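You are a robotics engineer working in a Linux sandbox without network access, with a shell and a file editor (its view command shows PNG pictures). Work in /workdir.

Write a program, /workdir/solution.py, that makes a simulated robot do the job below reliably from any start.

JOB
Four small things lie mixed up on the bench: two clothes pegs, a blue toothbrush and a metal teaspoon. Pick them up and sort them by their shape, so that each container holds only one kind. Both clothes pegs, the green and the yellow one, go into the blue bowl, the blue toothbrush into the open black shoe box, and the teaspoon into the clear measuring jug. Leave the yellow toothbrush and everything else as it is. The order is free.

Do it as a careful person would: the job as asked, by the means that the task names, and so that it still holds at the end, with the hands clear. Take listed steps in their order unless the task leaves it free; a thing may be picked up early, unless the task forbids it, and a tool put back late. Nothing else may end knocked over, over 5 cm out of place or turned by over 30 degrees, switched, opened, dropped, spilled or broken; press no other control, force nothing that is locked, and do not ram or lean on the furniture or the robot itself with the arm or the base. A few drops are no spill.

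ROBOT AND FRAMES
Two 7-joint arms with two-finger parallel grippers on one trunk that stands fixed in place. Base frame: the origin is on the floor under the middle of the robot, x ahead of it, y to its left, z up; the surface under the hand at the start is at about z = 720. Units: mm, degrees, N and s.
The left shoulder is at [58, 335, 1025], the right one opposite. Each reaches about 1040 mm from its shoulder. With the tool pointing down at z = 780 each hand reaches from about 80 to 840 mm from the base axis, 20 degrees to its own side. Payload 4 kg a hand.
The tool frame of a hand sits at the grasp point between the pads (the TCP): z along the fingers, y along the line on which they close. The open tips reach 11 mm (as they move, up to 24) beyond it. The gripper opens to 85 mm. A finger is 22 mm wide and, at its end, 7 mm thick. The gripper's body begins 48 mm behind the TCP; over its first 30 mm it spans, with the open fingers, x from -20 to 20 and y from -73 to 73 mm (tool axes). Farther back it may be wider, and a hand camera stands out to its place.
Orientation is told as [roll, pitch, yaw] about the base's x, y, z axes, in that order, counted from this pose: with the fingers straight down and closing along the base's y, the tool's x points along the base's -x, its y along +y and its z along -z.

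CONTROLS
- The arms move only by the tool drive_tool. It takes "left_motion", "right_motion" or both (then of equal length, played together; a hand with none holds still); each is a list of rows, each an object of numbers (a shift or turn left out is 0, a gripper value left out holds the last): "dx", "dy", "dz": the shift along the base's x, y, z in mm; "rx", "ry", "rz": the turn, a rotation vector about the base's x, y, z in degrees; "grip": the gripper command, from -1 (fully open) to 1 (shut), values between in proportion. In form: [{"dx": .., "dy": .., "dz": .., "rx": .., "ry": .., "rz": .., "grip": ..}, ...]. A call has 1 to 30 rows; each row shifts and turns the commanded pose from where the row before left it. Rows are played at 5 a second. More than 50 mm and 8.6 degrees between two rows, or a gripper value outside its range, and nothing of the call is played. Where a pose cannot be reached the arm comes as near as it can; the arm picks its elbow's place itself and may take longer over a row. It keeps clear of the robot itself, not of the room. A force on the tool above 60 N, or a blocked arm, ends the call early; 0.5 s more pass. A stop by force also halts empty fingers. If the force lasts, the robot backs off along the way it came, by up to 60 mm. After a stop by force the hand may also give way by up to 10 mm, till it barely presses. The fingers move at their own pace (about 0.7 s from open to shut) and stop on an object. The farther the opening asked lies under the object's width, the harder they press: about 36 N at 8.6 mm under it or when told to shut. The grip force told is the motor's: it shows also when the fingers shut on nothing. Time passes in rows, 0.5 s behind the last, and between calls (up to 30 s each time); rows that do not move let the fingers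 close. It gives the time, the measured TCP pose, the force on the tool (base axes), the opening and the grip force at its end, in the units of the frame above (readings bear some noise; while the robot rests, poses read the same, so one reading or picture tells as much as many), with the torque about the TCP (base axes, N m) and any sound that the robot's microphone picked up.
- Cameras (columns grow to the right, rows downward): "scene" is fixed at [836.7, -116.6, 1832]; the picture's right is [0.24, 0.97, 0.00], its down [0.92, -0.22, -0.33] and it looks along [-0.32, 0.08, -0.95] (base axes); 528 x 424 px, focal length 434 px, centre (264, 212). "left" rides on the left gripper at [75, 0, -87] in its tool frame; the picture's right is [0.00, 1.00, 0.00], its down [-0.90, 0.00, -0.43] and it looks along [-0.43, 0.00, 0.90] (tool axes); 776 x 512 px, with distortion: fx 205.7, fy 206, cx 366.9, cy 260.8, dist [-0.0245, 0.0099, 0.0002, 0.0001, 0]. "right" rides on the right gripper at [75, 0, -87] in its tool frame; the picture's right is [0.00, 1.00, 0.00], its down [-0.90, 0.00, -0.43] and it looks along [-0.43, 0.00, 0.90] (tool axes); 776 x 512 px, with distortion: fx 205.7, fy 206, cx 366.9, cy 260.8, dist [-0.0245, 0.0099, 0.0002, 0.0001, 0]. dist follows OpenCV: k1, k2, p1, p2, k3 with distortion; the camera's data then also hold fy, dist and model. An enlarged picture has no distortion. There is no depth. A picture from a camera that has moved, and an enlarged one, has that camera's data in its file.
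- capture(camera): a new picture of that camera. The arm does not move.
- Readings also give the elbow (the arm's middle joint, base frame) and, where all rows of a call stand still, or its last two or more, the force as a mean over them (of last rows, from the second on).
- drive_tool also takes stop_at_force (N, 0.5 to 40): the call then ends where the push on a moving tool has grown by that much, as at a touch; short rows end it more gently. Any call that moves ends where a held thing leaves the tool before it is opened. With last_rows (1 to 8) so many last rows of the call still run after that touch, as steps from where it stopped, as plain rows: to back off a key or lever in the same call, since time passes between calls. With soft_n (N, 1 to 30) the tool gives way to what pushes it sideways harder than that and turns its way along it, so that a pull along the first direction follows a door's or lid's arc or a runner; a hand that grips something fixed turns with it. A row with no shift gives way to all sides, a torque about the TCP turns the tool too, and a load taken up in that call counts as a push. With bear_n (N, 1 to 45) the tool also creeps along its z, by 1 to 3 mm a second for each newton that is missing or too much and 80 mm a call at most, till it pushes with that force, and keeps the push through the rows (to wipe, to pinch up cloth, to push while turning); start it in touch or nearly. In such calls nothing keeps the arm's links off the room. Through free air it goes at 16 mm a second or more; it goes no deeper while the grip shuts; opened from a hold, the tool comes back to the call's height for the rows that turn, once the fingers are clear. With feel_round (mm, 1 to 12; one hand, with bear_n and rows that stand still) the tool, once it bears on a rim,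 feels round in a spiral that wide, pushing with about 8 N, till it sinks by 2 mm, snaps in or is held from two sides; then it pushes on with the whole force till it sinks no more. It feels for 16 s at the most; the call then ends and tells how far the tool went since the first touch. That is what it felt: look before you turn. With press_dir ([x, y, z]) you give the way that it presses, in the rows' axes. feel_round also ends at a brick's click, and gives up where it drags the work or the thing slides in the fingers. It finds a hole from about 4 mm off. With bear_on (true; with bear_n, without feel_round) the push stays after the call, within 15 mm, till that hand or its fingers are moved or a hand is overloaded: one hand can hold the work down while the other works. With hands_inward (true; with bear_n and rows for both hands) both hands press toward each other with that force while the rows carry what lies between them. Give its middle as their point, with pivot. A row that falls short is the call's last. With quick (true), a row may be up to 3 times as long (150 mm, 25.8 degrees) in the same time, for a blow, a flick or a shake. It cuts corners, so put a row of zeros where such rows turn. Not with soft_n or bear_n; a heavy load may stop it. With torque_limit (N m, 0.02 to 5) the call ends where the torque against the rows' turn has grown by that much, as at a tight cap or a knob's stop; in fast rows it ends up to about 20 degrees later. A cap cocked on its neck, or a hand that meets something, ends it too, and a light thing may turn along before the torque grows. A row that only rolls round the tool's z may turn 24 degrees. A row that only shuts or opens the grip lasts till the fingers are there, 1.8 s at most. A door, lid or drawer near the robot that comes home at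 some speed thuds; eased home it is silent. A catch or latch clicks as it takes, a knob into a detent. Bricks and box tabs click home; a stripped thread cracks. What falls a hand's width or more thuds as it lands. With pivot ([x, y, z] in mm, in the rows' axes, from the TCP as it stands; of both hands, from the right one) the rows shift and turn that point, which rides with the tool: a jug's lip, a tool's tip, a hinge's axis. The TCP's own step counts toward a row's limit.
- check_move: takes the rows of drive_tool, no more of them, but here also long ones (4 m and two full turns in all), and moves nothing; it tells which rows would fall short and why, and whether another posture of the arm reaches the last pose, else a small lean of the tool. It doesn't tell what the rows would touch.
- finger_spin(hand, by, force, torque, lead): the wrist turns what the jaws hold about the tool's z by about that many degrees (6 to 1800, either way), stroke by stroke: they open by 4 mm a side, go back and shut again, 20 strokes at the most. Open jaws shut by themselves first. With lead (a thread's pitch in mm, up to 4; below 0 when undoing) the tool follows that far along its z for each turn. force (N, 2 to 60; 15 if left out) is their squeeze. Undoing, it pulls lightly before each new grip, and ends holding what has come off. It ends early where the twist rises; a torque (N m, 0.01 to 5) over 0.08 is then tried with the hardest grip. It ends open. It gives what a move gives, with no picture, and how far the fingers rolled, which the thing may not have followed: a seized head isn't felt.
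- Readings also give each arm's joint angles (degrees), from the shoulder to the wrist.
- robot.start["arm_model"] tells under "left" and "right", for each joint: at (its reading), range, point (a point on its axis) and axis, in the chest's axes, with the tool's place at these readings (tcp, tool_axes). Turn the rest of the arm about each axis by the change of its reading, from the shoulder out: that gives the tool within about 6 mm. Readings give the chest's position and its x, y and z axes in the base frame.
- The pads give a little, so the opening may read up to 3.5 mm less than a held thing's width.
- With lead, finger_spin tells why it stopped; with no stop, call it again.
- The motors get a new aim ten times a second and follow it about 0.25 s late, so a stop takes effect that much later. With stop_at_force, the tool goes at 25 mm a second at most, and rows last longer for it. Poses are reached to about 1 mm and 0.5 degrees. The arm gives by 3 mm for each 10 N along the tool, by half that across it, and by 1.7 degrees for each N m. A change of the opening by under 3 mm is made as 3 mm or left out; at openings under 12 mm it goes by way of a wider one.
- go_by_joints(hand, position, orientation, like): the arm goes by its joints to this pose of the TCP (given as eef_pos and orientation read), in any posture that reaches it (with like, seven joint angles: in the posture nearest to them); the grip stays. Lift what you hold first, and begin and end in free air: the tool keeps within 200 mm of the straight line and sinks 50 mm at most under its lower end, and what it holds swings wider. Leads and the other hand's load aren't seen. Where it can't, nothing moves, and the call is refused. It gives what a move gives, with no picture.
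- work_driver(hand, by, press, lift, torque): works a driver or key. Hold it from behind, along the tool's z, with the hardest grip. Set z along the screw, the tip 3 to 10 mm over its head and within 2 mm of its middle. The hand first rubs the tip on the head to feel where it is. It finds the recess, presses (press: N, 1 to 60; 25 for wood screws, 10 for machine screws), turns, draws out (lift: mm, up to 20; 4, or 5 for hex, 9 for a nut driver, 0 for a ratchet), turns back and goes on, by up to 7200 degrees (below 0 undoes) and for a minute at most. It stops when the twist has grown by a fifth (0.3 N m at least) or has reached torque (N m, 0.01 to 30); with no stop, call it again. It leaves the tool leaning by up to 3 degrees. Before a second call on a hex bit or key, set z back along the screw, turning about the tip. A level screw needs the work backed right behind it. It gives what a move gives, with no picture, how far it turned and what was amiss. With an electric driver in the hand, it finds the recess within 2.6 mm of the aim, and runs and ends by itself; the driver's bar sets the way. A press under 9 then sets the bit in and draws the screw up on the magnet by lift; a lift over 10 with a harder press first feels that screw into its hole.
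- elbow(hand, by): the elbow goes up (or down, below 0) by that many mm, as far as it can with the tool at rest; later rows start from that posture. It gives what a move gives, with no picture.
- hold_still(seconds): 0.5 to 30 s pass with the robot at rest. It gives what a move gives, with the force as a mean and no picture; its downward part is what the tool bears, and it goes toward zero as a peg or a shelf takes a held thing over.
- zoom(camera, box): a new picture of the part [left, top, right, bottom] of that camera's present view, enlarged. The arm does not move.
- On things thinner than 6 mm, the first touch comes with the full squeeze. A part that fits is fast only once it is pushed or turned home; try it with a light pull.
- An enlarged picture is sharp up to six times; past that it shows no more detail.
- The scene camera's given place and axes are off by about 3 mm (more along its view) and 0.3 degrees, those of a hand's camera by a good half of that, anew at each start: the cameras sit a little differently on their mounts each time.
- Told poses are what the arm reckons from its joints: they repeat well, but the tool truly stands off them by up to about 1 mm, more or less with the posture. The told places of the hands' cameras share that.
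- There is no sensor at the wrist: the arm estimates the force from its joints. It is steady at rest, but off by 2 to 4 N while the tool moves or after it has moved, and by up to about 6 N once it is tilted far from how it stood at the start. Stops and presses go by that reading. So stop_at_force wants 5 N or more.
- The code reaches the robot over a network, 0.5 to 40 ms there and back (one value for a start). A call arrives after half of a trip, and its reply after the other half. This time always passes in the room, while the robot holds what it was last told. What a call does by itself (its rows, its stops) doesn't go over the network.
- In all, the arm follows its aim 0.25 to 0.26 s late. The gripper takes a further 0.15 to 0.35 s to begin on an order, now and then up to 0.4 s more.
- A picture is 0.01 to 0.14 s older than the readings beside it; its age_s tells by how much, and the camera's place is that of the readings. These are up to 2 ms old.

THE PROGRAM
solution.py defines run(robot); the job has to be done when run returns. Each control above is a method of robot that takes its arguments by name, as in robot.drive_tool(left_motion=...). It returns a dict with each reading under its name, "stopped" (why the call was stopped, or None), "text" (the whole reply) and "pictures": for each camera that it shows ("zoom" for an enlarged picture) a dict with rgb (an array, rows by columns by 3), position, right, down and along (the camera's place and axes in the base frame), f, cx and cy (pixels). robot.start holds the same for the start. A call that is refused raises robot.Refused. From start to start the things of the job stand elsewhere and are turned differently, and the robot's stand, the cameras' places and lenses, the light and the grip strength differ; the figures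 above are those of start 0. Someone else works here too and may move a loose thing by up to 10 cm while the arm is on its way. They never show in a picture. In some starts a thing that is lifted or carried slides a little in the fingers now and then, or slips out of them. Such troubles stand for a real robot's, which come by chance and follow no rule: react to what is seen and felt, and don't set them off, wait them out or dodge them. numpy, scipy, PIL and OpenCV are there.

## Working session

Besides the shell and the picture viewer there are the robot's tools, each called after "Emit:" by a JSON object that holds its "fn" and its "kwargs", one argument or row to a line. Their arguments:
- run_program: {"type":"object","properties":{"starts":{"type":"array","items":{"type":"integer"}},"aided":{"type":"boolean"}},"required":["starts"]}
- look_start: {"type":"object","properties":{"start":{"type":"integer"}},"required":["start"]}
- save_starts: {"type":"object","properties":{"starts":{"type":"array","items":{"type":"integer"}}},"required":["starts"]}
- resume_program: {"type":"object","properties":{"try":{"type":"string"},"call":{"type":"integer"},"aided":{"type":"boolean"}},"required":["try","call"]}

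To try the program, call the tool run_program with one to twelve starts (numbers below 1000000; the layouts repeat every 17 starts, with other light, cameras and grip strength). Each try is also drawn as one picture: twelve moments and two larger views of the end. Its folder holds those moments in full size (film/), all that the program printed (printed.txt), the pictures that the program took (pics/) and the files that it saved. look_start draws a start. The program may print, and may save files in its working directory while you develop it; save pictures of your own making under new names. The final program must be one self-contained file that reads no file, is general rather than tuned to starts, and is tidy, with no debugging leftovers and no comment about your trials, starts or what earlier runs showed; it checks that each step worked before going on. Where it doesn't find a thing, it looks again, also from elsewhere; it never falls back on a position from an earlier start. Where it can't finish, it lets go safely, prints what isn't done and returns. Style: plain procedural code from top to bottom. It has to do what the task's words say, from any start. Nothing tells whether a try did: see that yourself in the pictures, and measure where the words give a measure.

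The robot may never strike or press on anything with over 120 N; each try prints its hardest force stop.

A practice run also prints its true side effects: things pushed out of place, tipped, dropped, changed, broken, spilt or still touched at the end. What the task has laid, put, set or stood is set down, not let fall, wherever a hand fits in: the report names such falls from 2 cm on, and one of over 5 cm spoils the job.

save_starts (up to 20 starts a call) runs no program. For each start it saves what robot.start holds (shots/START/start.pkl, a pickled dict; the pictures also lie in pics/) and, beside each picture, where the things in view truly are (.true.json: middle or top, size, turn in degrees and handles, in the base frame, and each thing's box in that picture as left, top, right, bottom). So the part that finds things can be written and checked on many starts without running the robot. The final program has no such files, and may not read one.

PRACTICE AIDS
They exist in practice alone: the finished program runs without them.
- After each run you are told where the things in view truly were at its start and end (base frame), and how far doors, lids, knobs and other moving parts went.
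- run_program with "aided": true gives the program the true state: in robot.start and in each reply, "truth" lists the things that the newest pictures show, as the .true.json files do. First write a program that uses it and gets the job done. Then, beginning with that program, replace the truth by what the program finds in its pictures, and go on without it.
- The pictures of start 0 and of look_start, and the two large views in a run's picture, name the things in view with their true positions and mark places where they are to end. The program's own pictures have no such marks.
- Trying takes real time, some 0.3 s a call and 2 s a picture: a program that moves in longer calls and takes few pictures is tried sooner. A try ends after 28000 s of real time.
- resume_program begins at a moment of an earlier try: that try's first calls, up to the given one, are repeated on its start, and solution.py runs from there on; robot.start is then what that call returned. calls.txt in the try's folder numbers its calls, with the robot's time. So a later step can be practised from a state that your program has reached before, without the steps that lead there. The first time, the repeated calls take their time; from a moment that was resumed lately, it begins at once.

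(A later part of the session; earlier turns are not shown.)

Emit:
{"fn": "run_program", "kwargs": {
  "starts": [2048,2049,2050,2051,2052,2053,2054,2055,2056,2057,2058,2059]
}}

```text
start 2048: the program ran to its end; ended at 280 s after 147 calls; force stops 0; side effects: none; picture: runs/043_start2048/film.png
truly, at the start (base frame, mm): clothes peg middle [588.0, 66.0, 725.0], turned -87.0 degrees; rinsing bowl middle [508.0, 378.0, 762.0], turned 98.0 degrees; clothes peg middle [540.0, 55.0, 725.0], turned -75.0 degrees; spare toothbrush middle [316.0, -108.0, 728.0], turned -91.0 degrees; shoe box middle [670.0, -90.0, 778.0], turned 0.0 degrees; teaspoon middle [445.0, -247.0, 727.0], turned 25.0 degrees; measuring jug middle [376.0, -429.0, 792.0], turned 166.0 degrees; wire drying stand middle [688.0, -435.0, 784.0], turned -90.0 degrees; peg arm middle [536.0, 46.0, 725.0], turned to -0.0 degrees (shut 0.0, open 13.0); peg arm middle [582.0, 59.0, 725.0], turned to -0.0 degrees (shut 0.0, open 13.0)
truly, at the end (base frame, mm): clothes peg middle [509.0, 378.0, 729.0], turned -103.0 degrees; rinsing bowl middle [508.0, 378.0, 762.0], turned 98.0 degrees; clothes peg middle [519.0, 378.0, 738.0], turned -15.0 degrees; spare toothbrush middle [670.0, -91.0, 732.0], turned -180.0 degrees; shoe box middle [670.0, -90.0, 778.0], turned 0.0 degrees; teaspoon middle [390.0, -449.0, 785.0], turned 90.0 degrees; measuring jug middle [376.0, -429.0, 792.0], turned 166.0 degrees
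truly, parts that move: peg arm turns from 0 (shut) to 13 (open) degrees: -0 at the start, -0 to -0 on the way, -0 at the end; peg arm turns from 0 (shut) to 13 (open) degrees: -0 at the start, -0 to -0 on the way, -0 at the end; peg arm turns from 0 (shut) to 13 (open) degrees: -0 at the start, -0 to -0 on the way, -0 at the end; peg arm turns from 0 (shut) to 13 (open) degrees: -0 at the start, -0 to -0 on the way, -0 at the end; peg arm turns from 0 (shut) to 13 (open) degrees: -0 at the start, -0 to -0 on the way, -0 at the end; peg arm turns from 0 (shut) to 13 (open) degrees: -0 at the start, -0 to -0 on the way, -0 at the end; peg arm turns from 0 (shut) to 13 (open) degrees: -0 at the start, -0 to -0 on the way, -0 at the end; peg arm turns from 0 (shut) to 13 (open) degrees: -0 at the start, -0 to -0 on the way, -0 at the end

start 2049: the program ran to its end; ended at 278 s after 140 calls; force stops 0; side effects: none; picture: runs/043_start2049/film.png
truly, at the start (base frame, mm): clothes peg middle [458.0, 209.0, 725.0], turned 22.0 degrees; rinsing bowl middle [678.0, 370.0, 762.0], turned -178.0 degrees; clothes peg middle [396.0, 162.0, 725.0], turned -105.0 degrees; spare toothbrush middle [432.0, -103.0, 728.0], turned -87.0 degrees; shoe box middle [720.0, -40.0, 778.0], turned 0.0 degrees; teaspoon middle [464.0, 41.0, 727.0], turned -166.0 degrees; measuring jug middle [464.0, -486.0, 792.0], turned 117.0 degrees; peg arm middle [388.0, 157.0, 725.0], turned to -0.0 degrees (shut 0.0, open 13.0); peg arm middle [467.0, 205.0, 725.0], turned to -0.0 degrees (shut 0.0, open 13.0)
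truly, at the end (base frame, mm): clothes peg middle [685.0, 368.0, 729.0], turned -107.0 degrees; rinsing bowl middle [678.0, 370.0, 762.0], turned -178.0 degrees; clothes peg middle [667.0, 374.0, 737.0], turned 12.0 degrees; spare toothbrush middle [721.0, -39.0, 732.0], turned -179.0 degrees; shoe box middle [720.0, -40.0, 778.0], turned 0.0 degrees; teaspoon middle [473.0, -519.0, 785.0], turned 91.0 degrees; measuring jug middle [464.0, -486.0, 792.0], turned 117.0 degrees
truly, parts that move: peg arm turns from 0 (shut) to 13 (open) degrees: -0 at the start, -0 to -0 on the way, -0 at the end; peg arm turns from 0 (shut) to 13 (open) degrees: -0 at the start, -0 to -0 on the way, -0 at the end; peg arm turns from 0 (shut) to 13 (open) degrees: -0 at the start, -0 to -0 on the way, -0 at the end; peg arm turns from 0 (shut) to 13 (open) degrees: -0 at the start, -0 to -0 on the way, -0 at the end; peg arm turns from 0 (shut) to 13 (open) degrees: -0 at the start, -0 to -0 on the way, -0 at the end; peg arm turns from 0 (shut) to 13 (open) degrees: -0 at the start, -0 to -0 on the way, -0 at the end; peg arm turns from 0 (shut) to 13 (open) degrees: -0 at the start, -0 to -0 on the way, -0 at the end; peg arm turns from 0 (shut) to 13 (open) degrees: -0 at the start, -0 to -0 on the way, -0 at the end

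start 2050: the program ran to its end; ended at 233 s after 125 calls; force stops 0; side effects: none; picture: runs/043_start2050/film.png
truly, at the start (base frame, mm): clothes peg middle [565.0, 146.0, 725.0], turned 34.0 degrees; rinsing bowl middle [487.0, 313.0, 762.0], turned 104.0 degrees; clothes peg middle [283.0, 129.0, 725.0], turned -66.0 degrees; spare toothbrush middle [286.0, -177.0, 728.0], turned -99.0 degrees; shoe box middle [620.0, -40.0, 778.0], turned 0.0 degrees; teaspoon middle [345.0, -3.0, 727.0], turned 16.0 degrees; measuring jug middle [402.0, -453.0, 792.0], turned -76.0 degrees; wire drying stand middle [638.0, -385.0, 784.0], turned -90.0 degrees; peg arm middle [574.0, 144.0, 725.0], turned to -0.0 degrees (shut 0.0, open 13.0); peg arm middle [280.0, 120.0, 725.0], turned to -0.0 degrees (shut 0.0, open 13.0)
truly, at the end (base frame, mm): clothes peg middle [489.0, 313.0, 729.0], turned -106.0 degrees; rinsing bowl middle [487.0, 313.0, 762.0], turned 104.0 degrees; clothes peg middle [500.0, 313.0, 742.0], turned -20.0 degrees; spare toothbrush middle [621.0, -41.0, 732.0], turned 179.0 degrees; shoe box middle [620.0, -40.0, 778.0], turned 0.0 degrees; teaspoon middle [399.0, -457.0, 786.0], turned 91.0 degrees; measuring jug middle [402.0, -453.0, 792.0], turned -76.0 degrees; desk fan vanes middle [660.0, -643.0, 985.0], turned to 0.0 degrees (shut 0.0, open 180.0)
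truly, parts that move: peg arm turns from 0 (shut) to 13 (open) degrees: -0 at the start, -0 to -0 on the way, -0 at the end; peg arm turns from 0 (shut) to 13 (open) degrees: -0 at the start, -0 to -0 on the way, -0 at the end; desk fan vanes turns from 0 (shut) to 180 (open) degrees: 0 at the start, 0 to 0 on the way, 0 at the end; peg arm turns from 0 (shut) to 13 (open) degrees: -0 at the start, -0 to -0 on the way, -0 at the end; peg arm turns from 0 (shut) to 13 (open) degrees: -0 at the start, -0 to -0 on the way, -0 at the end; peg arm turns from 0 (shut) to 13 (open) degrees: -0 at the start, -0 to -0 on the way, -0 at the end; peg arm turns from 0 (shut) to 13 (open) degrees: -0 at the start, -0 to -0 on the way, -0 at the end; peg arm turns from 0 (shut) to 13 (open) degrees: -0 at the start, -0 to -0 on the way, -0 at the end

start 2051: the program ran to its end; ended at 241 s after 124 calls; force stops 0; side effects: none; picture: runs/043_start2051/film.png
truly, at the start (base frame, mm): clothes peg middle [416.0, 302.0, 725.0], turned -17.0 degrees; rinsing bowl middle [603.0, 248.0, 762.0], turned 164.0 degrees; clothes peg middle [445.0, 159.0, 725.0], turned 171.0 degrees; spare toothbrush middle [359.0, 41.0, 728.0], turned -124.0 degrees; shoe box middle [670.0, -40.0, 778.0], turned 0.0 degrees; teaspoon middle [462.0, -217.0, 727.0], turned -10.0 degrees; measuring jug middle [380.0, -420.0, 792.0], turned -83.0 degrees; peg arm middle [439.0, 166.0, 725.0], turned to -0.0 degrees (shut 0.0, open 13.0)
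truly, at the end (base frame, mm): clothes peg middle [607.0, 245.0, 729.0], turned -135.0 degrees; rinsing bowl middle [603.0, 248.0, 762.0], turned 164.0 degrees; clothes peg middle [598.0, 252.0, 739.0], turned 135.0 degrees; spare toothbrush middle [670.0, -41.0, 732.0], turned 180.0 degrees; shoe box middle [670.0, -40.0, 778.0], turned 0.0 degrees; teaspoon middle [374.0, -406.0, 775.0], turned 56.0 degrees; measuring jug middle [380.0, -420.0, 792.0], turned -83.0 degrees
truly, parts that move: peg arm turns from 0 (shut) to 13 (open) degrees: -0 at the start, -0 to -0 on the way, -0 at the end; peg arm turns from 0 (shut) to 13 (open) degrees: -0 at the start, -0 to -0 on the way, -0 at the end; peg arm turns from 0 (shut) to 13 (open) degrees: -0 at the start, -0 to -0 on the way, -0 at the end; peg arm turns from 0 (shut) to 13 (open) degrees: -0 at the start, -0 to -0 on the way, -0 at the end; peg arm turns from 0 (shut) to 13 (open) degrees: -0 at the start, -0 to -0 on the way, -0 at the end; peg arm turns from 0 (shut) to 13 (open) degrees: -0 at the start, -0 to -0 on the way, -0 at the end; peg arm turns from 0 (shut) to 13 (open) degrees: -0 at the start, -0 to -0 on the way, -0 at the end; peg arm turns from 0 (shut) to 13 (open) degrees: -0 at the start, -0 to -0 on the way, -0 at the end

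start 2052: the program ran to its end; ended at 217 s after 117 calls; force stops 0; side effects: none; picture: runs/043_start2052/film.png
truly, at the start (base frame, mm): clothes peg middle [591.0, 204.0, 725.0], turned -162.0 degrees; rinsing bowl middle [412.0, 371.0, 762.0], turned -85.0 degrees; clothes peg middle [589.0, 128.0, 725.0], turned 144.0 degrees; spare toothbrush middle [362.0, -32.0, 728.0], turned 71.0 degrees; shoe box middle [670.0, -40.0, 778.0], turned 0.0 degrees; teaspoon middle [453.0, -106.0, 727.0], turned 82.0 degrees; measuring jug middle [389.0, -510.0, 792.0], turned -122.0 degrees
truly, at the end (base frame, mm): clothes peg middle [414.0, 370.0, 729.0], turned -165.0 degrees; rinsing bowl middle [412.0, 371.0, 762.0], turned -85.0 degrees; clothes peg middle [408.0, 381.0, 738.0], turned 105.0 degrees; spare toothbrush middle [667.0, -41.0, 732.0], turned 0.0 degrees; shoe box middle [670.0, -40.0, 778.0], turned 0.0 degrees; teaspoon middle [395.0, -500.0, 775.0], turned 82.0 degrees; measuring jug middle [389.0, -509.0, 792.0], turned -122.0 degrees; peg arm middle [413.0, 389.0, 736.0], turned to -0.0 degrees (shut 0.0, open 13.0); peg arm middle [406.0, 375.0, 729.0], turned to -0.0 degrees (shut 0.0, open 13.0)
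truly, parts that move: peg arm turns from 0 (shut) to 13 (open) degrees: -0 at the start, -0 to -0 on the way, -0 at the end; peg arm turns from 0 (shut) to 13 (open) degrees: -0 at the start, -0 to -0 on the way, -0 at the end; peg arm turns from 0 (shut) to 13 (open) degrees: -0 at the start, -0 to -0 on the way, -0 at the end; peg arm turns from 0 (shut) to 13 (open) degrees: -0 at the start, -0 to -0 on the way, -0 at the end; peg arm turns from 0 (shut) to 13 (open) degrees: -0 at the start, -0 to -0 on the way, -0 at the end; peg arm turns from 0 (shut) to 13 (open) degrees: -0 at the start, -0 to -0 on the way, -0 at the end; peg arm turns from 0 (shut) to 13 (open) degrees: -0 at the start, -0 to -0 on the way, -0 at the end; peg arm turns from 0 (shut) to 13 (open) degrees: -0 at the start, -0 to -0 on the way, -0 at the end

start 2053: the program ran to its end; ended at 221 s after 123 calls; force stops 0; side effects: none; picture: runs/043_start2053/film.png
truly, at the start (base frame, mm): clothes peg middle [335.0, 240.0, 725.0], turned -13.0 degrees; rinsing bowl middle [503.0, 363.0, 762.0], turned -166.0 degrees; clothes peg middle [612.0, 120.0, 725.0], turned 159.0 degrees; spare toothbrush middle [383.0, 98.0, 728.0], turned -94.0 degrees; shoe box middle [670.0, -40.0, 778.0], turned 0.0 degrees; teaspoon middle [404.0, -82.0, 727.0], turned -98.0 degrees; measuring jug middle [403.0, -401.0, 792.0], turned 122.0 degrees
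truly, at the end (base frame, mm): clothes peg middle [504.0, 367.0, 729.0], turned 46.0 degrees; rinsing bowl middle [503.0, 363.0, 762.0], turned -166.0 degrees; clothes peg middle [492.0, 366.0, 738.0], turned 141.0 degrees; spare toothbrush middle [671.0, -42.0, 732.0], turned -180.0 degrees; shoe box middle [670.0, -40.0, 778.0], turned 0.0 degrees; teaspoon middle [412.0, -433.0, 786.0], turned 90.0 degrees; measuring jug middle [403.0, -401.0, 792.0], turned 122.0 degrees; peg arm middle [486.0, 371.0, 743.0], turned to -0.0 degrees (shut 0.0, open 13.0)
truly, parts that move: peg arm turns from 0 (shut) to 13 (open) degrees: -0 at the start, -0 to -0 on the way, -0 at the end; peg arm turns from 0 (shut) to 13 (open) degrees: -0 at the start, -0 to -0 on the way, -0 at the end; peg arm turns from 0 (shut) to 13 (open) degrees: -0 at the start, -0 to -0 on the way, -0 at the end; peg arm turns from 0 (shut) to 13 (open) degrees: -0 at the start, -0 to -0 on the way, -0 at the end; peg arm turns from 0 (shut) to 13 (open) degrees: -0 at the start, -0 to -0 on the way, -0 at the end; peg arm turns from 0 (shut) to 13 (open) degrees: -0 at the start, -0 to -0 on the way, -0 at the end; peg arm turns from 0 (shut) to 13 (open) degrees: -0 at the start, -0 to -0 on the way, -0 at the end; peg arm turns from 0 (shut) to 13 (open) degrees: -0 at the start, -0 to -0 on the way, -0 at the end

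start 2054: the program ran to its end; ended at 267 s after 140 calls; force stops 0; side effects: none; picture: runs/043_start2054/film.png
truly, at the start (base frame, mm): clothes peg middle [379.0, 298.0, 725.0], turned -99.0 degrees; rinsing bowl middle [552.0, 139.0, 762.0], turned -3.0 degrees; clothes peg middle [404.0, 109.0, 725.0], turned -57.0 degrees; spare toothbrush middle [300.0, 17.0, 728.0], turned -74.0 degrees; shoe box middle [620.0, -90.0, 778.0], turned 0.0 degrees; teaspoon middle [387.0, -160.0, 727.0], turned 94.0 degrees; measuring jug middle [333.0, -524.0, 792.0], turned 146.0 degrees; peg arm middle [402.0, 100.0, 725.0], turned to -0.0 degrees (shut 0.0, open 13.0); wire drying stand middle [638.0, -435.0, 784.0], turned -90.0 degrees; peg arm middle [372.0, 292.0, 725.0], turned to -0.0 degrees (shut 0.0, open 13.0)
truly, at the end (base frame, mm): clothes peg middle [552.0, 135.0, 729.0], turned -135.0 degrees; rinsing bowl middle [552.0, 139.0, 762.0], turned -3.0 degrees; clothes peg middle [561.0, 133.0, 738.0], turned -46.0 degrees; spare toothbrush middle [619.0, -89.0, 732.0], turned 180.0 degrees; shoe box middle [620.0, -90.0, 778.0], turned 0.0 degrees; teaspoon middle [339.0, -553.0, 787.0], turned 76.0 degrees; measuring jug middle [333.0, -524.0, 792.0], turned 146.0 degrees
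truly, parts that move: peg arm turns from 0 (shut) to 13 (open) degrees: -0 at the start, -0 to -0 on the way, -0 at the end; peg arm turns from 0 (shut) to 13 (open) degrees: -0 at the start, -0 to -0 on the way, -0 at the end; peg arm turns from 0 (shut) to 13 (open) degrees: -0 at the start, -0 to -0 on the way, -0 at the end; desk fan vanes turns from 0 (shut) to 180 (open) degrees: 0 at the start, 0 to 0 on the way, 0 at the end; peg arm turns from 0 (shut) to 13 (open) degrees: -0 at the start, -0 to -0 on the way, -0 at the end; peg arm turns from 0 (shut) to 13 (open) degrees: -0 at the start, -0 to -0 on the way, -0 at the end; peg arm turns from 0 (shut) to 13 (open) degrees: -0 at the start, -0 to -0 on the way, -0 at the end; peg arm turns from 0 (shut) to 13 (open) degrees: -0 at the start, -0 to -0 on the way, -0 at the end

start 2055: the program ran to its end; ended at 258 s after 126 calls; force stops 0; side effects: none; picture: runs/043_start2055/film.png
truly, at the start (base frame, mm): clothes peg middle [547.0, 58.0, 725.0], turned 142.0 degrees; rinsing bowl middle [408.0, 328.0, 762.0], turned -32.0 degrees; clothes peg middle [380.0, 115.0, 725.0], turned -115.0 degrees; spare toothbrush middle [320.0, 27.0, 728.0], turned 88.0 degrees; shoe box middle [670.0, -90.0, 778.0], turned 0.0 degrees; teaspoon middle [402.0, -139.0, 727.0], turned -14.0 degrees; measuring jug middle [438.0, -515.0, 792.0], turned -109.0 degrees; peg arm middle [371.0, 111.0, 725.0], turned to -0.0 degrees (shut 0.0, open 13.0)
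truly, at the end (base frame, mm): clothes peg middle [411.0, 329.0, 729.0], turned -135.0 degrees; rinsing bowl middle [408.0, 328.0, 762.0], turned -32.0 degrees; clothes peg middle [415.0, 321.0, 738.0], turned -44.0 degrees; spare toothbrush middle [666.0, -89.0, 732.0], turned 0.0 degrees; shoe box middle [670.0, -90.0, 778.0], turned 0.0 degrees; teaspoon middle [445.0, -519.0, 785.0], turned 89.0 degrees; measuring jug middle [438.0, -515.0, 792.0], turned -109.0 degrees; peg arm middle [401.0, 329.0, 729.0], turned to -0.0 degrees (shut 0.0, open 13.0); peg arm middle [415.0, 311.0, 736.0], turned to -0.0 degrees (shut 0.0, open 13.0)
truly, parts that move: peg arm turns from 0 (shut) to 13 (open) degrees: -0 at the start, -0 to -0 on the way, -0 at the end; peg arm turns from 0 (shut) to 13 (open) degrees: -0 at the start, -0 to -0 on the way, -0 at the end; peg arm turns from 0 (shut) to 13 (open) degrees: -0 at the start, -0 to -0 on the way, -0 at the end; peg arm turns from 0 (shut) to 13 (open) degrees: -0 at the start, -0 to -0 on the way, -0 at the end; peg arm turns from 0 (shut) to 13 (open) degrees: -0 at the start, -0 to -0 on the way, -0 at the end; peg arm turns from 0 (shut) to 13 (open) degrees: -0 at the start, -0 to -0 on the way, -0 at the end; peg arm turns from 0 (shut) to 13 (open) degrees: -0 at the start, -0 to -0 on the way, -0 at the end; peg arm turns from 0 (shut) to 13 (open) degrees: -0 at the start, -0 to -0 on the way, -0 at the end

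start 2056: the program ran to its end; ended at 243 s after 137 calls; force stops 0; side effects: none; picture: runs/043_start2056/film.png
truly, at the start (base frame, mm): clothes peg middle [431.0, 334.0, 725.0], turned 178.0 degrees; rinsing bowl middle [579.0, 186.0, 762.0], turned -99.0 degrees; clothes peg middle [323.0, 106.0, 725.0], turned 116.0 degrees; spare toothbrush middle [340.0, -85.0, 728.0], turned -89.0 degrees; shoe box middle [670.0, -40.0, 778.0], turned 0.0 degrees; teaspoon middle [407.0, -17.0, 727.0], turned 61.0 degrees; measuring jug middle [440.0, -374.0, 792.0], turned -13.0 degrees; peg arm middle [326.0, 115.0, 725.0], turned to -0.0 degrees (shut 0.0, open 13.0); wire drying stand middle [688.0, -385.0, 784.0], turned -90.0 degrees
truly, at the end (base frame, mm): clothes peg middle [582.0, 185.0, 729.0], turned -135.0 degrees; rinsing bowl middle [579.0, 186.0, 762.0], turned -99.0 degrees; clothes peg middle [570.0, 192.0, 738.0], turned 134.0 degrees; spare toothbrush middle [671.0, -37.0, 732.0], turned -179.0 degrees; shoe box middle [670.0, -40.0, 778.0], turned 0.0 degrees; teaspoon middle [424.0, -373.0, 775.0], turned 46.0 degrees; measuring jug middle [440.0, -374.0, 792.0], turned -13.0 degrees
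truly, parts that move: peg arm turns from 0 (shut) to 13 (open) degrees: -0 at the start, -0 to -0 on the way, -0 at the end; peg arm turns from 0 (shut) to 13 (open) degrees: -0 at the start, -0 to -0 on the way, -0 at the end; peg arm turns from 0 (shut) to 13 (open) degrees: -0 at the start, -0 to -0 on the way, -0 at the end; peg arm turns from 0 (shut) to 13 (open) degrees: -0 at the start, -0 to -0 on the way, -0 at the end; peg arm turns from 0 (shut) to 13 (open) degrees: -0 at the start, -0 to -0 on the way, -0 at the end; peg arm turns from 0 (shut) to 13 (open) degrees: -0 at the start, -0 to -0 on the way, -0 at the end; peg arm turns from 0 (shut) to 13 (open) degrees: -0 at the start, -0 to -0 on the way, -0 at the end; peg arm turns from 0 (shut) to 13 (open) degrees: -0 at the start, -0 to -0 on the way, -0 at the end

start 2057: the program ran to its end; ended at 210 s after 120 calls; force stops 0; side effects: none; picture: runs/043_start2057/film.png
truly, at the start (base frame, mm): clothes peg middle [429.0, 240.0, 725.0], turned 67.0 degrees; rinsing bowl middle [644.0, 263.0, 762.0], turned 7.0 degrees; clothes peg middle [530.0, 142.0, 725.0], turned -169.0 degrees; spare toothbrush middle [438.0, 49.0, 728.0], turned -74.0 degrees; shoe box middle [735.0, -29.0, 778.0], turned 98.0 degrees; teaspoon middle [521.0, 8.0, 727.0], turned 85.0 degrees; measuring jug middle [438.0, -316.0, 792.0], turned -70.0 degrees; peg arm middle [438.0, 244.0, 725.0], turned to -0.0 degrees (shut 0.0, open 13.0); peg arm middle [522.0, 147.0, 725.0], turned to -0.0 degrees (shut 0.0, open 13.0)
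truly, at the end (base frame, mm): clothes peg middle [644.0, 264.0, 729.0], turned 45.0 degrees; rinsing bowl middle [644.0, 263.0, 762.0], turned 7.0 degrees; clothes peg middle [637.0, 277.0, 736.0], turned -167.0 degrees; spare toothbrush middle [734.0, -27.0, 732.0], turned -120.0 degrees; shoe box middle [735.0, -29.0, 778.0], turned 98.0 degrees; teaspoon middle [416.0, -309.0, 785.0], turned 29.0 degrees; measuring jug middle [438.0, -316.0, 792.0], turned -70.0 degrees
truly, parts that move: peg arm turns from 0 (shut) to 13 (open) degrees: -0 at the start, -0 to -0 on the way, -0 at the end; peg arm turns from 0 (shut) to 13 (open) degrees: -0 at the start, -0 to -0 on the way, -0 at the end; peg arm turns from 0 (shut) to 13 (open) degrees: -0 at the start, -0 to -0 on the way, -0 at the end; peg arm turns from 0 (shut) to 13 (open) degrees: -0 at the start, -0 to -0 on the way, -0 at the end; peg arm turns from 0 (shut) to 13 (open) degrees: -0 at the start, -0 to -0 on the way, -0 at the end; peg arm turns from 0 (shut) to 13 (open) degrees: -0 at the start, -0 to -0 on the way, -0 at the end; peg arm turns from 0 (shut) to 13 (open) degrees: -0 at the start, -0 to -0 on the way, -0 at the end; peg arm turns from 0 (shut) to 13 (open) degrees: -0 at the start, -0 to -0 on the way, -0 at the end

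start 2058: the program ran to its end; ended at 300 s after 155 calls; force stops 0; side effects: none; picture: runs/043_start2058/film.png
truly, at the start (base frame, mm): clothes peg middle [471.0, 249.0, 725.0], turned 87.0 degrees; rinsing bowl middle [578.0, 300.0, 762.0], turned 2.0 degrees; clothes peg middle [606.0, 86.0, 725.0], turned 172.0 degrees; spare toothbrush middle [355.0, -11.0, 728.0], turned 105.0 degrees; shoe box middle [670.0, -40.0, 778.0], turned 0.0 degrees; teaspoon middle [390.0, -137.0, 727.0], turned -3.0 degrees; measuring jug middle [409.0, -317.0, 792.0], turned 112.0 degrees; peg arm middle [478.0, 256.0, 725.0], turned to -0.0 degrees (shut 0.0, open 13.0); peg arm middle [600.0, 93.0, 725.0], turned to -0.0 degrees (shut 0.0, open 13.0)
truly, at the end (base frame, mm): clothes peg middle [577.0, 302.0, 729.0], turned 15.0 degrees; rinsing bowl middle [578.0, 300.0, 762.0], turned 2.0 degrees; clothes peg middle [575.0, 291.0, 739.0], turned -75.0 degrees; spare toothbrush middle [666.0, -43.0, 732.0], turned 0.0 degrees; shoe box middle [670.0, -40.0, 778.0], turned 0.0 degrees; teaspoon middle [396.0, -343.0, 788.0], turned 30.0 degrees; measuring jug middle [409.0, -317.0, 792.0], turned 112.0 degrees
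truly, parts that move: peg arm turns from 0 (shut) to 13 (open) degrees: -0 at the start, -0 to -0 on the way, -0 at the end; peg arm turns from 0 (shut) to 13 (open) degrees: -0 at the start, -0 to -0 on the way, -0 at the end; peg arm turns from 0 (shut) to 13 (open) degrees: 7.5 at the start, 7.5 to 7.6 on the way, 7.6 at the end; peg arm turns from 0 (shut) to 13 (open) degrees: 8.9 at the start, 8.9 to 9 on the way, 9 at the end; peg arm turns from 0 (shut) to 13 (open) degrees: 9 at the start, 9 to 9 on the way, 9 at the end; peg arm turns from 0 (shut) to 13 (open) degrees: 9 at the start, 9 to 9 on the way, 9 at the end; peg arm turns from 0 (shut) to 13 (open) degrees: -0 at the start, -0 to -0 on the way, -0 at the end; peg arm turns from 0 (shut) to 13 (open) degrees: -0 at the start, -0 to -0 on the way, -0 at the end

start 2059: the program ran to its end; ended at 264 s after 134 calls; force stops 0; side effects: none; picture: runs/043_start2059/film.png
truly, at the start (base frame, mm): clothes peg middle [474.0, 67.0, 725.0], turned -177.0 degrees; rinsing bowl middle [510.0, 292.0, 762.0], turned 54.0 degrees; clothes peg middle [333.0, 92.0, 725.0], turned -116.0 degrees; spare toothbrush middle [306.0, -123.0, 728.0], turned -118.0 degrees; shoe box middle [620.0, -90.0, 778.0], turned 0.0 degrees; teaspoon middle [391.0, -160.0, 727.0], turned -85.0 degrees; measuring jug middle [335.0, -488.0, 792.0], turned -158.0 degrees; peg arm middle [324.0, 88.0, 725.0], turned to -0.0 degrees (shut 0.0, open 13.0); peg arm middle [467.0, 73.0, 725.0], turned to -0.0 degrees (shut 0.0, open 13.0)
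truly, at the end (base frame, mm): clothes peg middle [513.0, 291.0, 729.0], turned 5.0 degrees; rinsing bowl middle [510.0, 292.0, 762.0], turned 54.0 degrees; clothes peg middle [501.0, 297.0, 738.0], turned 66.0 degrees; spare toothbrush middle [621.0, -90.0, 732.0], turned -180.0 degrees; shoe box middle [620.0, -90.0, 778.0], turned 0.0 degrees; teaspoon middle [342.0, -503.0, 787.0], turned 75.0 degrees; measuring jug middle [335.0, -488.0, 792.0], turned -158.0 degrees
truly, parts that move: peg arm turns from 0 (shut) to 13 (open) degrees: -0 at the start, -0 to -0 on the way, -0 at the end; peg arm turns from 0 (shut) to 13 (open) degrees: -0 at the start, -0 to -0 on the way, -0 at the end; peg arm turns from 0 (shut) to 13 (open) degrees: -0 at the start, -0 to -0 on the way, -0 at the end; peg arm turns from 0 (shut) to 13 (open) degrees: 1.7 at the start, 1.7 to 1.7 on the way, 1.7 at the end; peg arm turns from 0 (shut) to 13 (open) degrees: 2.6 at the start, 2.6 to 2.6 on the way, 2.6 at the end; peg arm turns from 0 (shut) to 13 (open) degrees: 2.6 at the start, 2.6 to 2.6 on the way, 2.6 at the end; peg arm turns from 0 (shut) to 13 (open) degrees: 1.1 at the start, 1.1 to 1.1 on the way, 1.1 at the end; peg arm turns from 0 (shut) to 13 (open) degrees: 1.2 at the start, 1.2 to 1.2 on the way, 1.2 at the end
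```

```bash
cd /workdir && md5sum solution.py dev/final_v4.py && wc -l solution.py && ls -d runs/043_* && for d in runs/043_*; do echo "== $d"; ls $d | tr '\n' ' '; echo; wc -l $d/calls.txt; cat $d/printed.txt | head -20; done
```

```text
f4189dff2fb22950626d4e34e867064b  solution.py
f4189dff2fb22950626d4e34e867064b  dev/final_v4.py
1188 solution.py
runs/043_start2048
runs/043_start2049
runs/043_start2050
runs/043_start2051
runs/043_start2052
runs/043_start2053
runs/043_start2054
runs/043_start2055
runs/043_start2056
runs/043_start2057
runs/043_start2058
runs/043_start2059
== runs/043_start2048
calls.txt film film.png pics printed.txt solution.py 
147 runs/043_start2048/calls.txt
== runs/043_start2049
calls.txt film film.png pics printed.txt solution.py 
140 runs/043_start2049/calls.txt
== runs/043_start2050
calls.txt film film.png pics printed.txt solution.py 
125 runs/043_start2050/calls.txt
== runs/043_start2051
calls.txt film film.png pics printed.txt solution.py 
124 runs/043_start2051/calls.txt
== runs/043_start2052
calls.txt film film.png pics printed.txt solution.py 
117 runs/043_start2052/calls.txt
== runs/043_start2053
calls.txt film film.png pics printed.txt solution.py 
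123 runs/043_start2053/calls.txt
== runs/043_start2054
calls.txt film film.png pics printed.txt solution.py 
140 runs/043_start2054/calls.txt
== runs/043_start2055
calls.txt film film.png pics printed.txt solution.py 
126 runs/043_start2055/calls.txt
== runs/043_start2056
calls.txt film film.png pics printed.txt solution.py 
137 runs/043_start2056/calls.txt
== runs/043_start2057
calls.txt film film.png pics printed.txt solution.py 
120 runs/043_start2057/calls.txt
== runs/043_start2058
calls.txt film film.png pics printed.txt solution.py 
155 runs/043_start2058/calls.txt
== runs/043_start2059
calls.txt film film.png pics printed.txt solution.py 
134 runs/043_start2059/calls.txt
```

```bash
cd /workdir && d=$(ls -d runs/043_* | head -1); cut -c1-260 $d/calls.txt | head -90
```

```text
1 3.0 s drive_tool
2 5.8 s drive_tool
3 11.7 s go_by_joints
4 11.7 s zoom
5 11.7 s zoom
6 11.8 s zoom
7 11.8 s zoom
8 21.1 s drive_tool
9 21.1 s capture
10 21.2 s zoom
11 28.4 s drive_tool
12 29.4 s elbow
13 29.4 s capture
14 29.5 s zoom
15 30.8 s capture
16 30.8 s zoom
17 32.6 s check_move
18 33.9 s drive_tool
19 35.6 s drive_tool
20 43.3 s drive_tool
21 43.4 s capture
22 45.5 s drive_tool
23 46.6 s drive_tool
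24 47.4 s check_move
25 50.6 s drive_tool
26 51.3 s drive_tool
27 51.3 s capture
28 54.9 s drive_tool
29 54.9 s capture
30 59.3 s drive_tool
31 60.4 s drive_tool
32 62.3 s drive_tool
33 63.5 s drive_tool
34 64.8 s elbow
35 64.9 s capture
36 64.9 s zoom
37 69.9 s drive_tool
38 69.9 s capture
39 69.9 s zoom
40 71.6 s check_move
41 73.5 s drive_tool
42 78.2 s drive_tool
43 85.9 s drive_tool
44 85.9 s capture
45 88.1 s drive_tool
46 88.8 s drive_tool
47 90.3 s drive_tool
48 95.9 s check_move
49 99.3 s drive_tool
50 100.0 s drive_tool
51 100.0 s capture
52 103.4 s drive_tool
53 103.4 s capture
54 107.8 s drive_tool
55 108.9 s drive_tool
56 110.8 s drive_tool
57 111.9 s drive_tool
58 112.0 s capture
59 112.0 s zoom
60 117.3 s drive_tool
61 120.6 s drive_tool
62 121.4 s elbow
63 121.4 s capture
64 121.5 s zoom
65 129.0 s drive_tool
66 129.0 s capture
67 129.0 s zoom
68 130.0 s capture
69 130.0 s zoom
70 131.3 s check_move
71 132.8 s drive_tool
72 137.8 s drive_tool
73 145.5 s drive_tool
74 145.5 s capture
75 147.5 s drive_tool
76 148.2 s drive_tool
77 149.5 s drive_tool
78 150.3 s drive_tool
79 151.9 s drive_tool
80 152.3 s check_move
81 156.2 s drive_tool
82 157.0 s drive_tool
83 157.0 s capture
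84 160.2 s drive_tool
85 160.2 s capture
86 166.1 s drive_tool
87 167.2 s drive_tool
88 169.4 s drive_tool
89 170.6 s drive_tool
90 170.7 s capture
```

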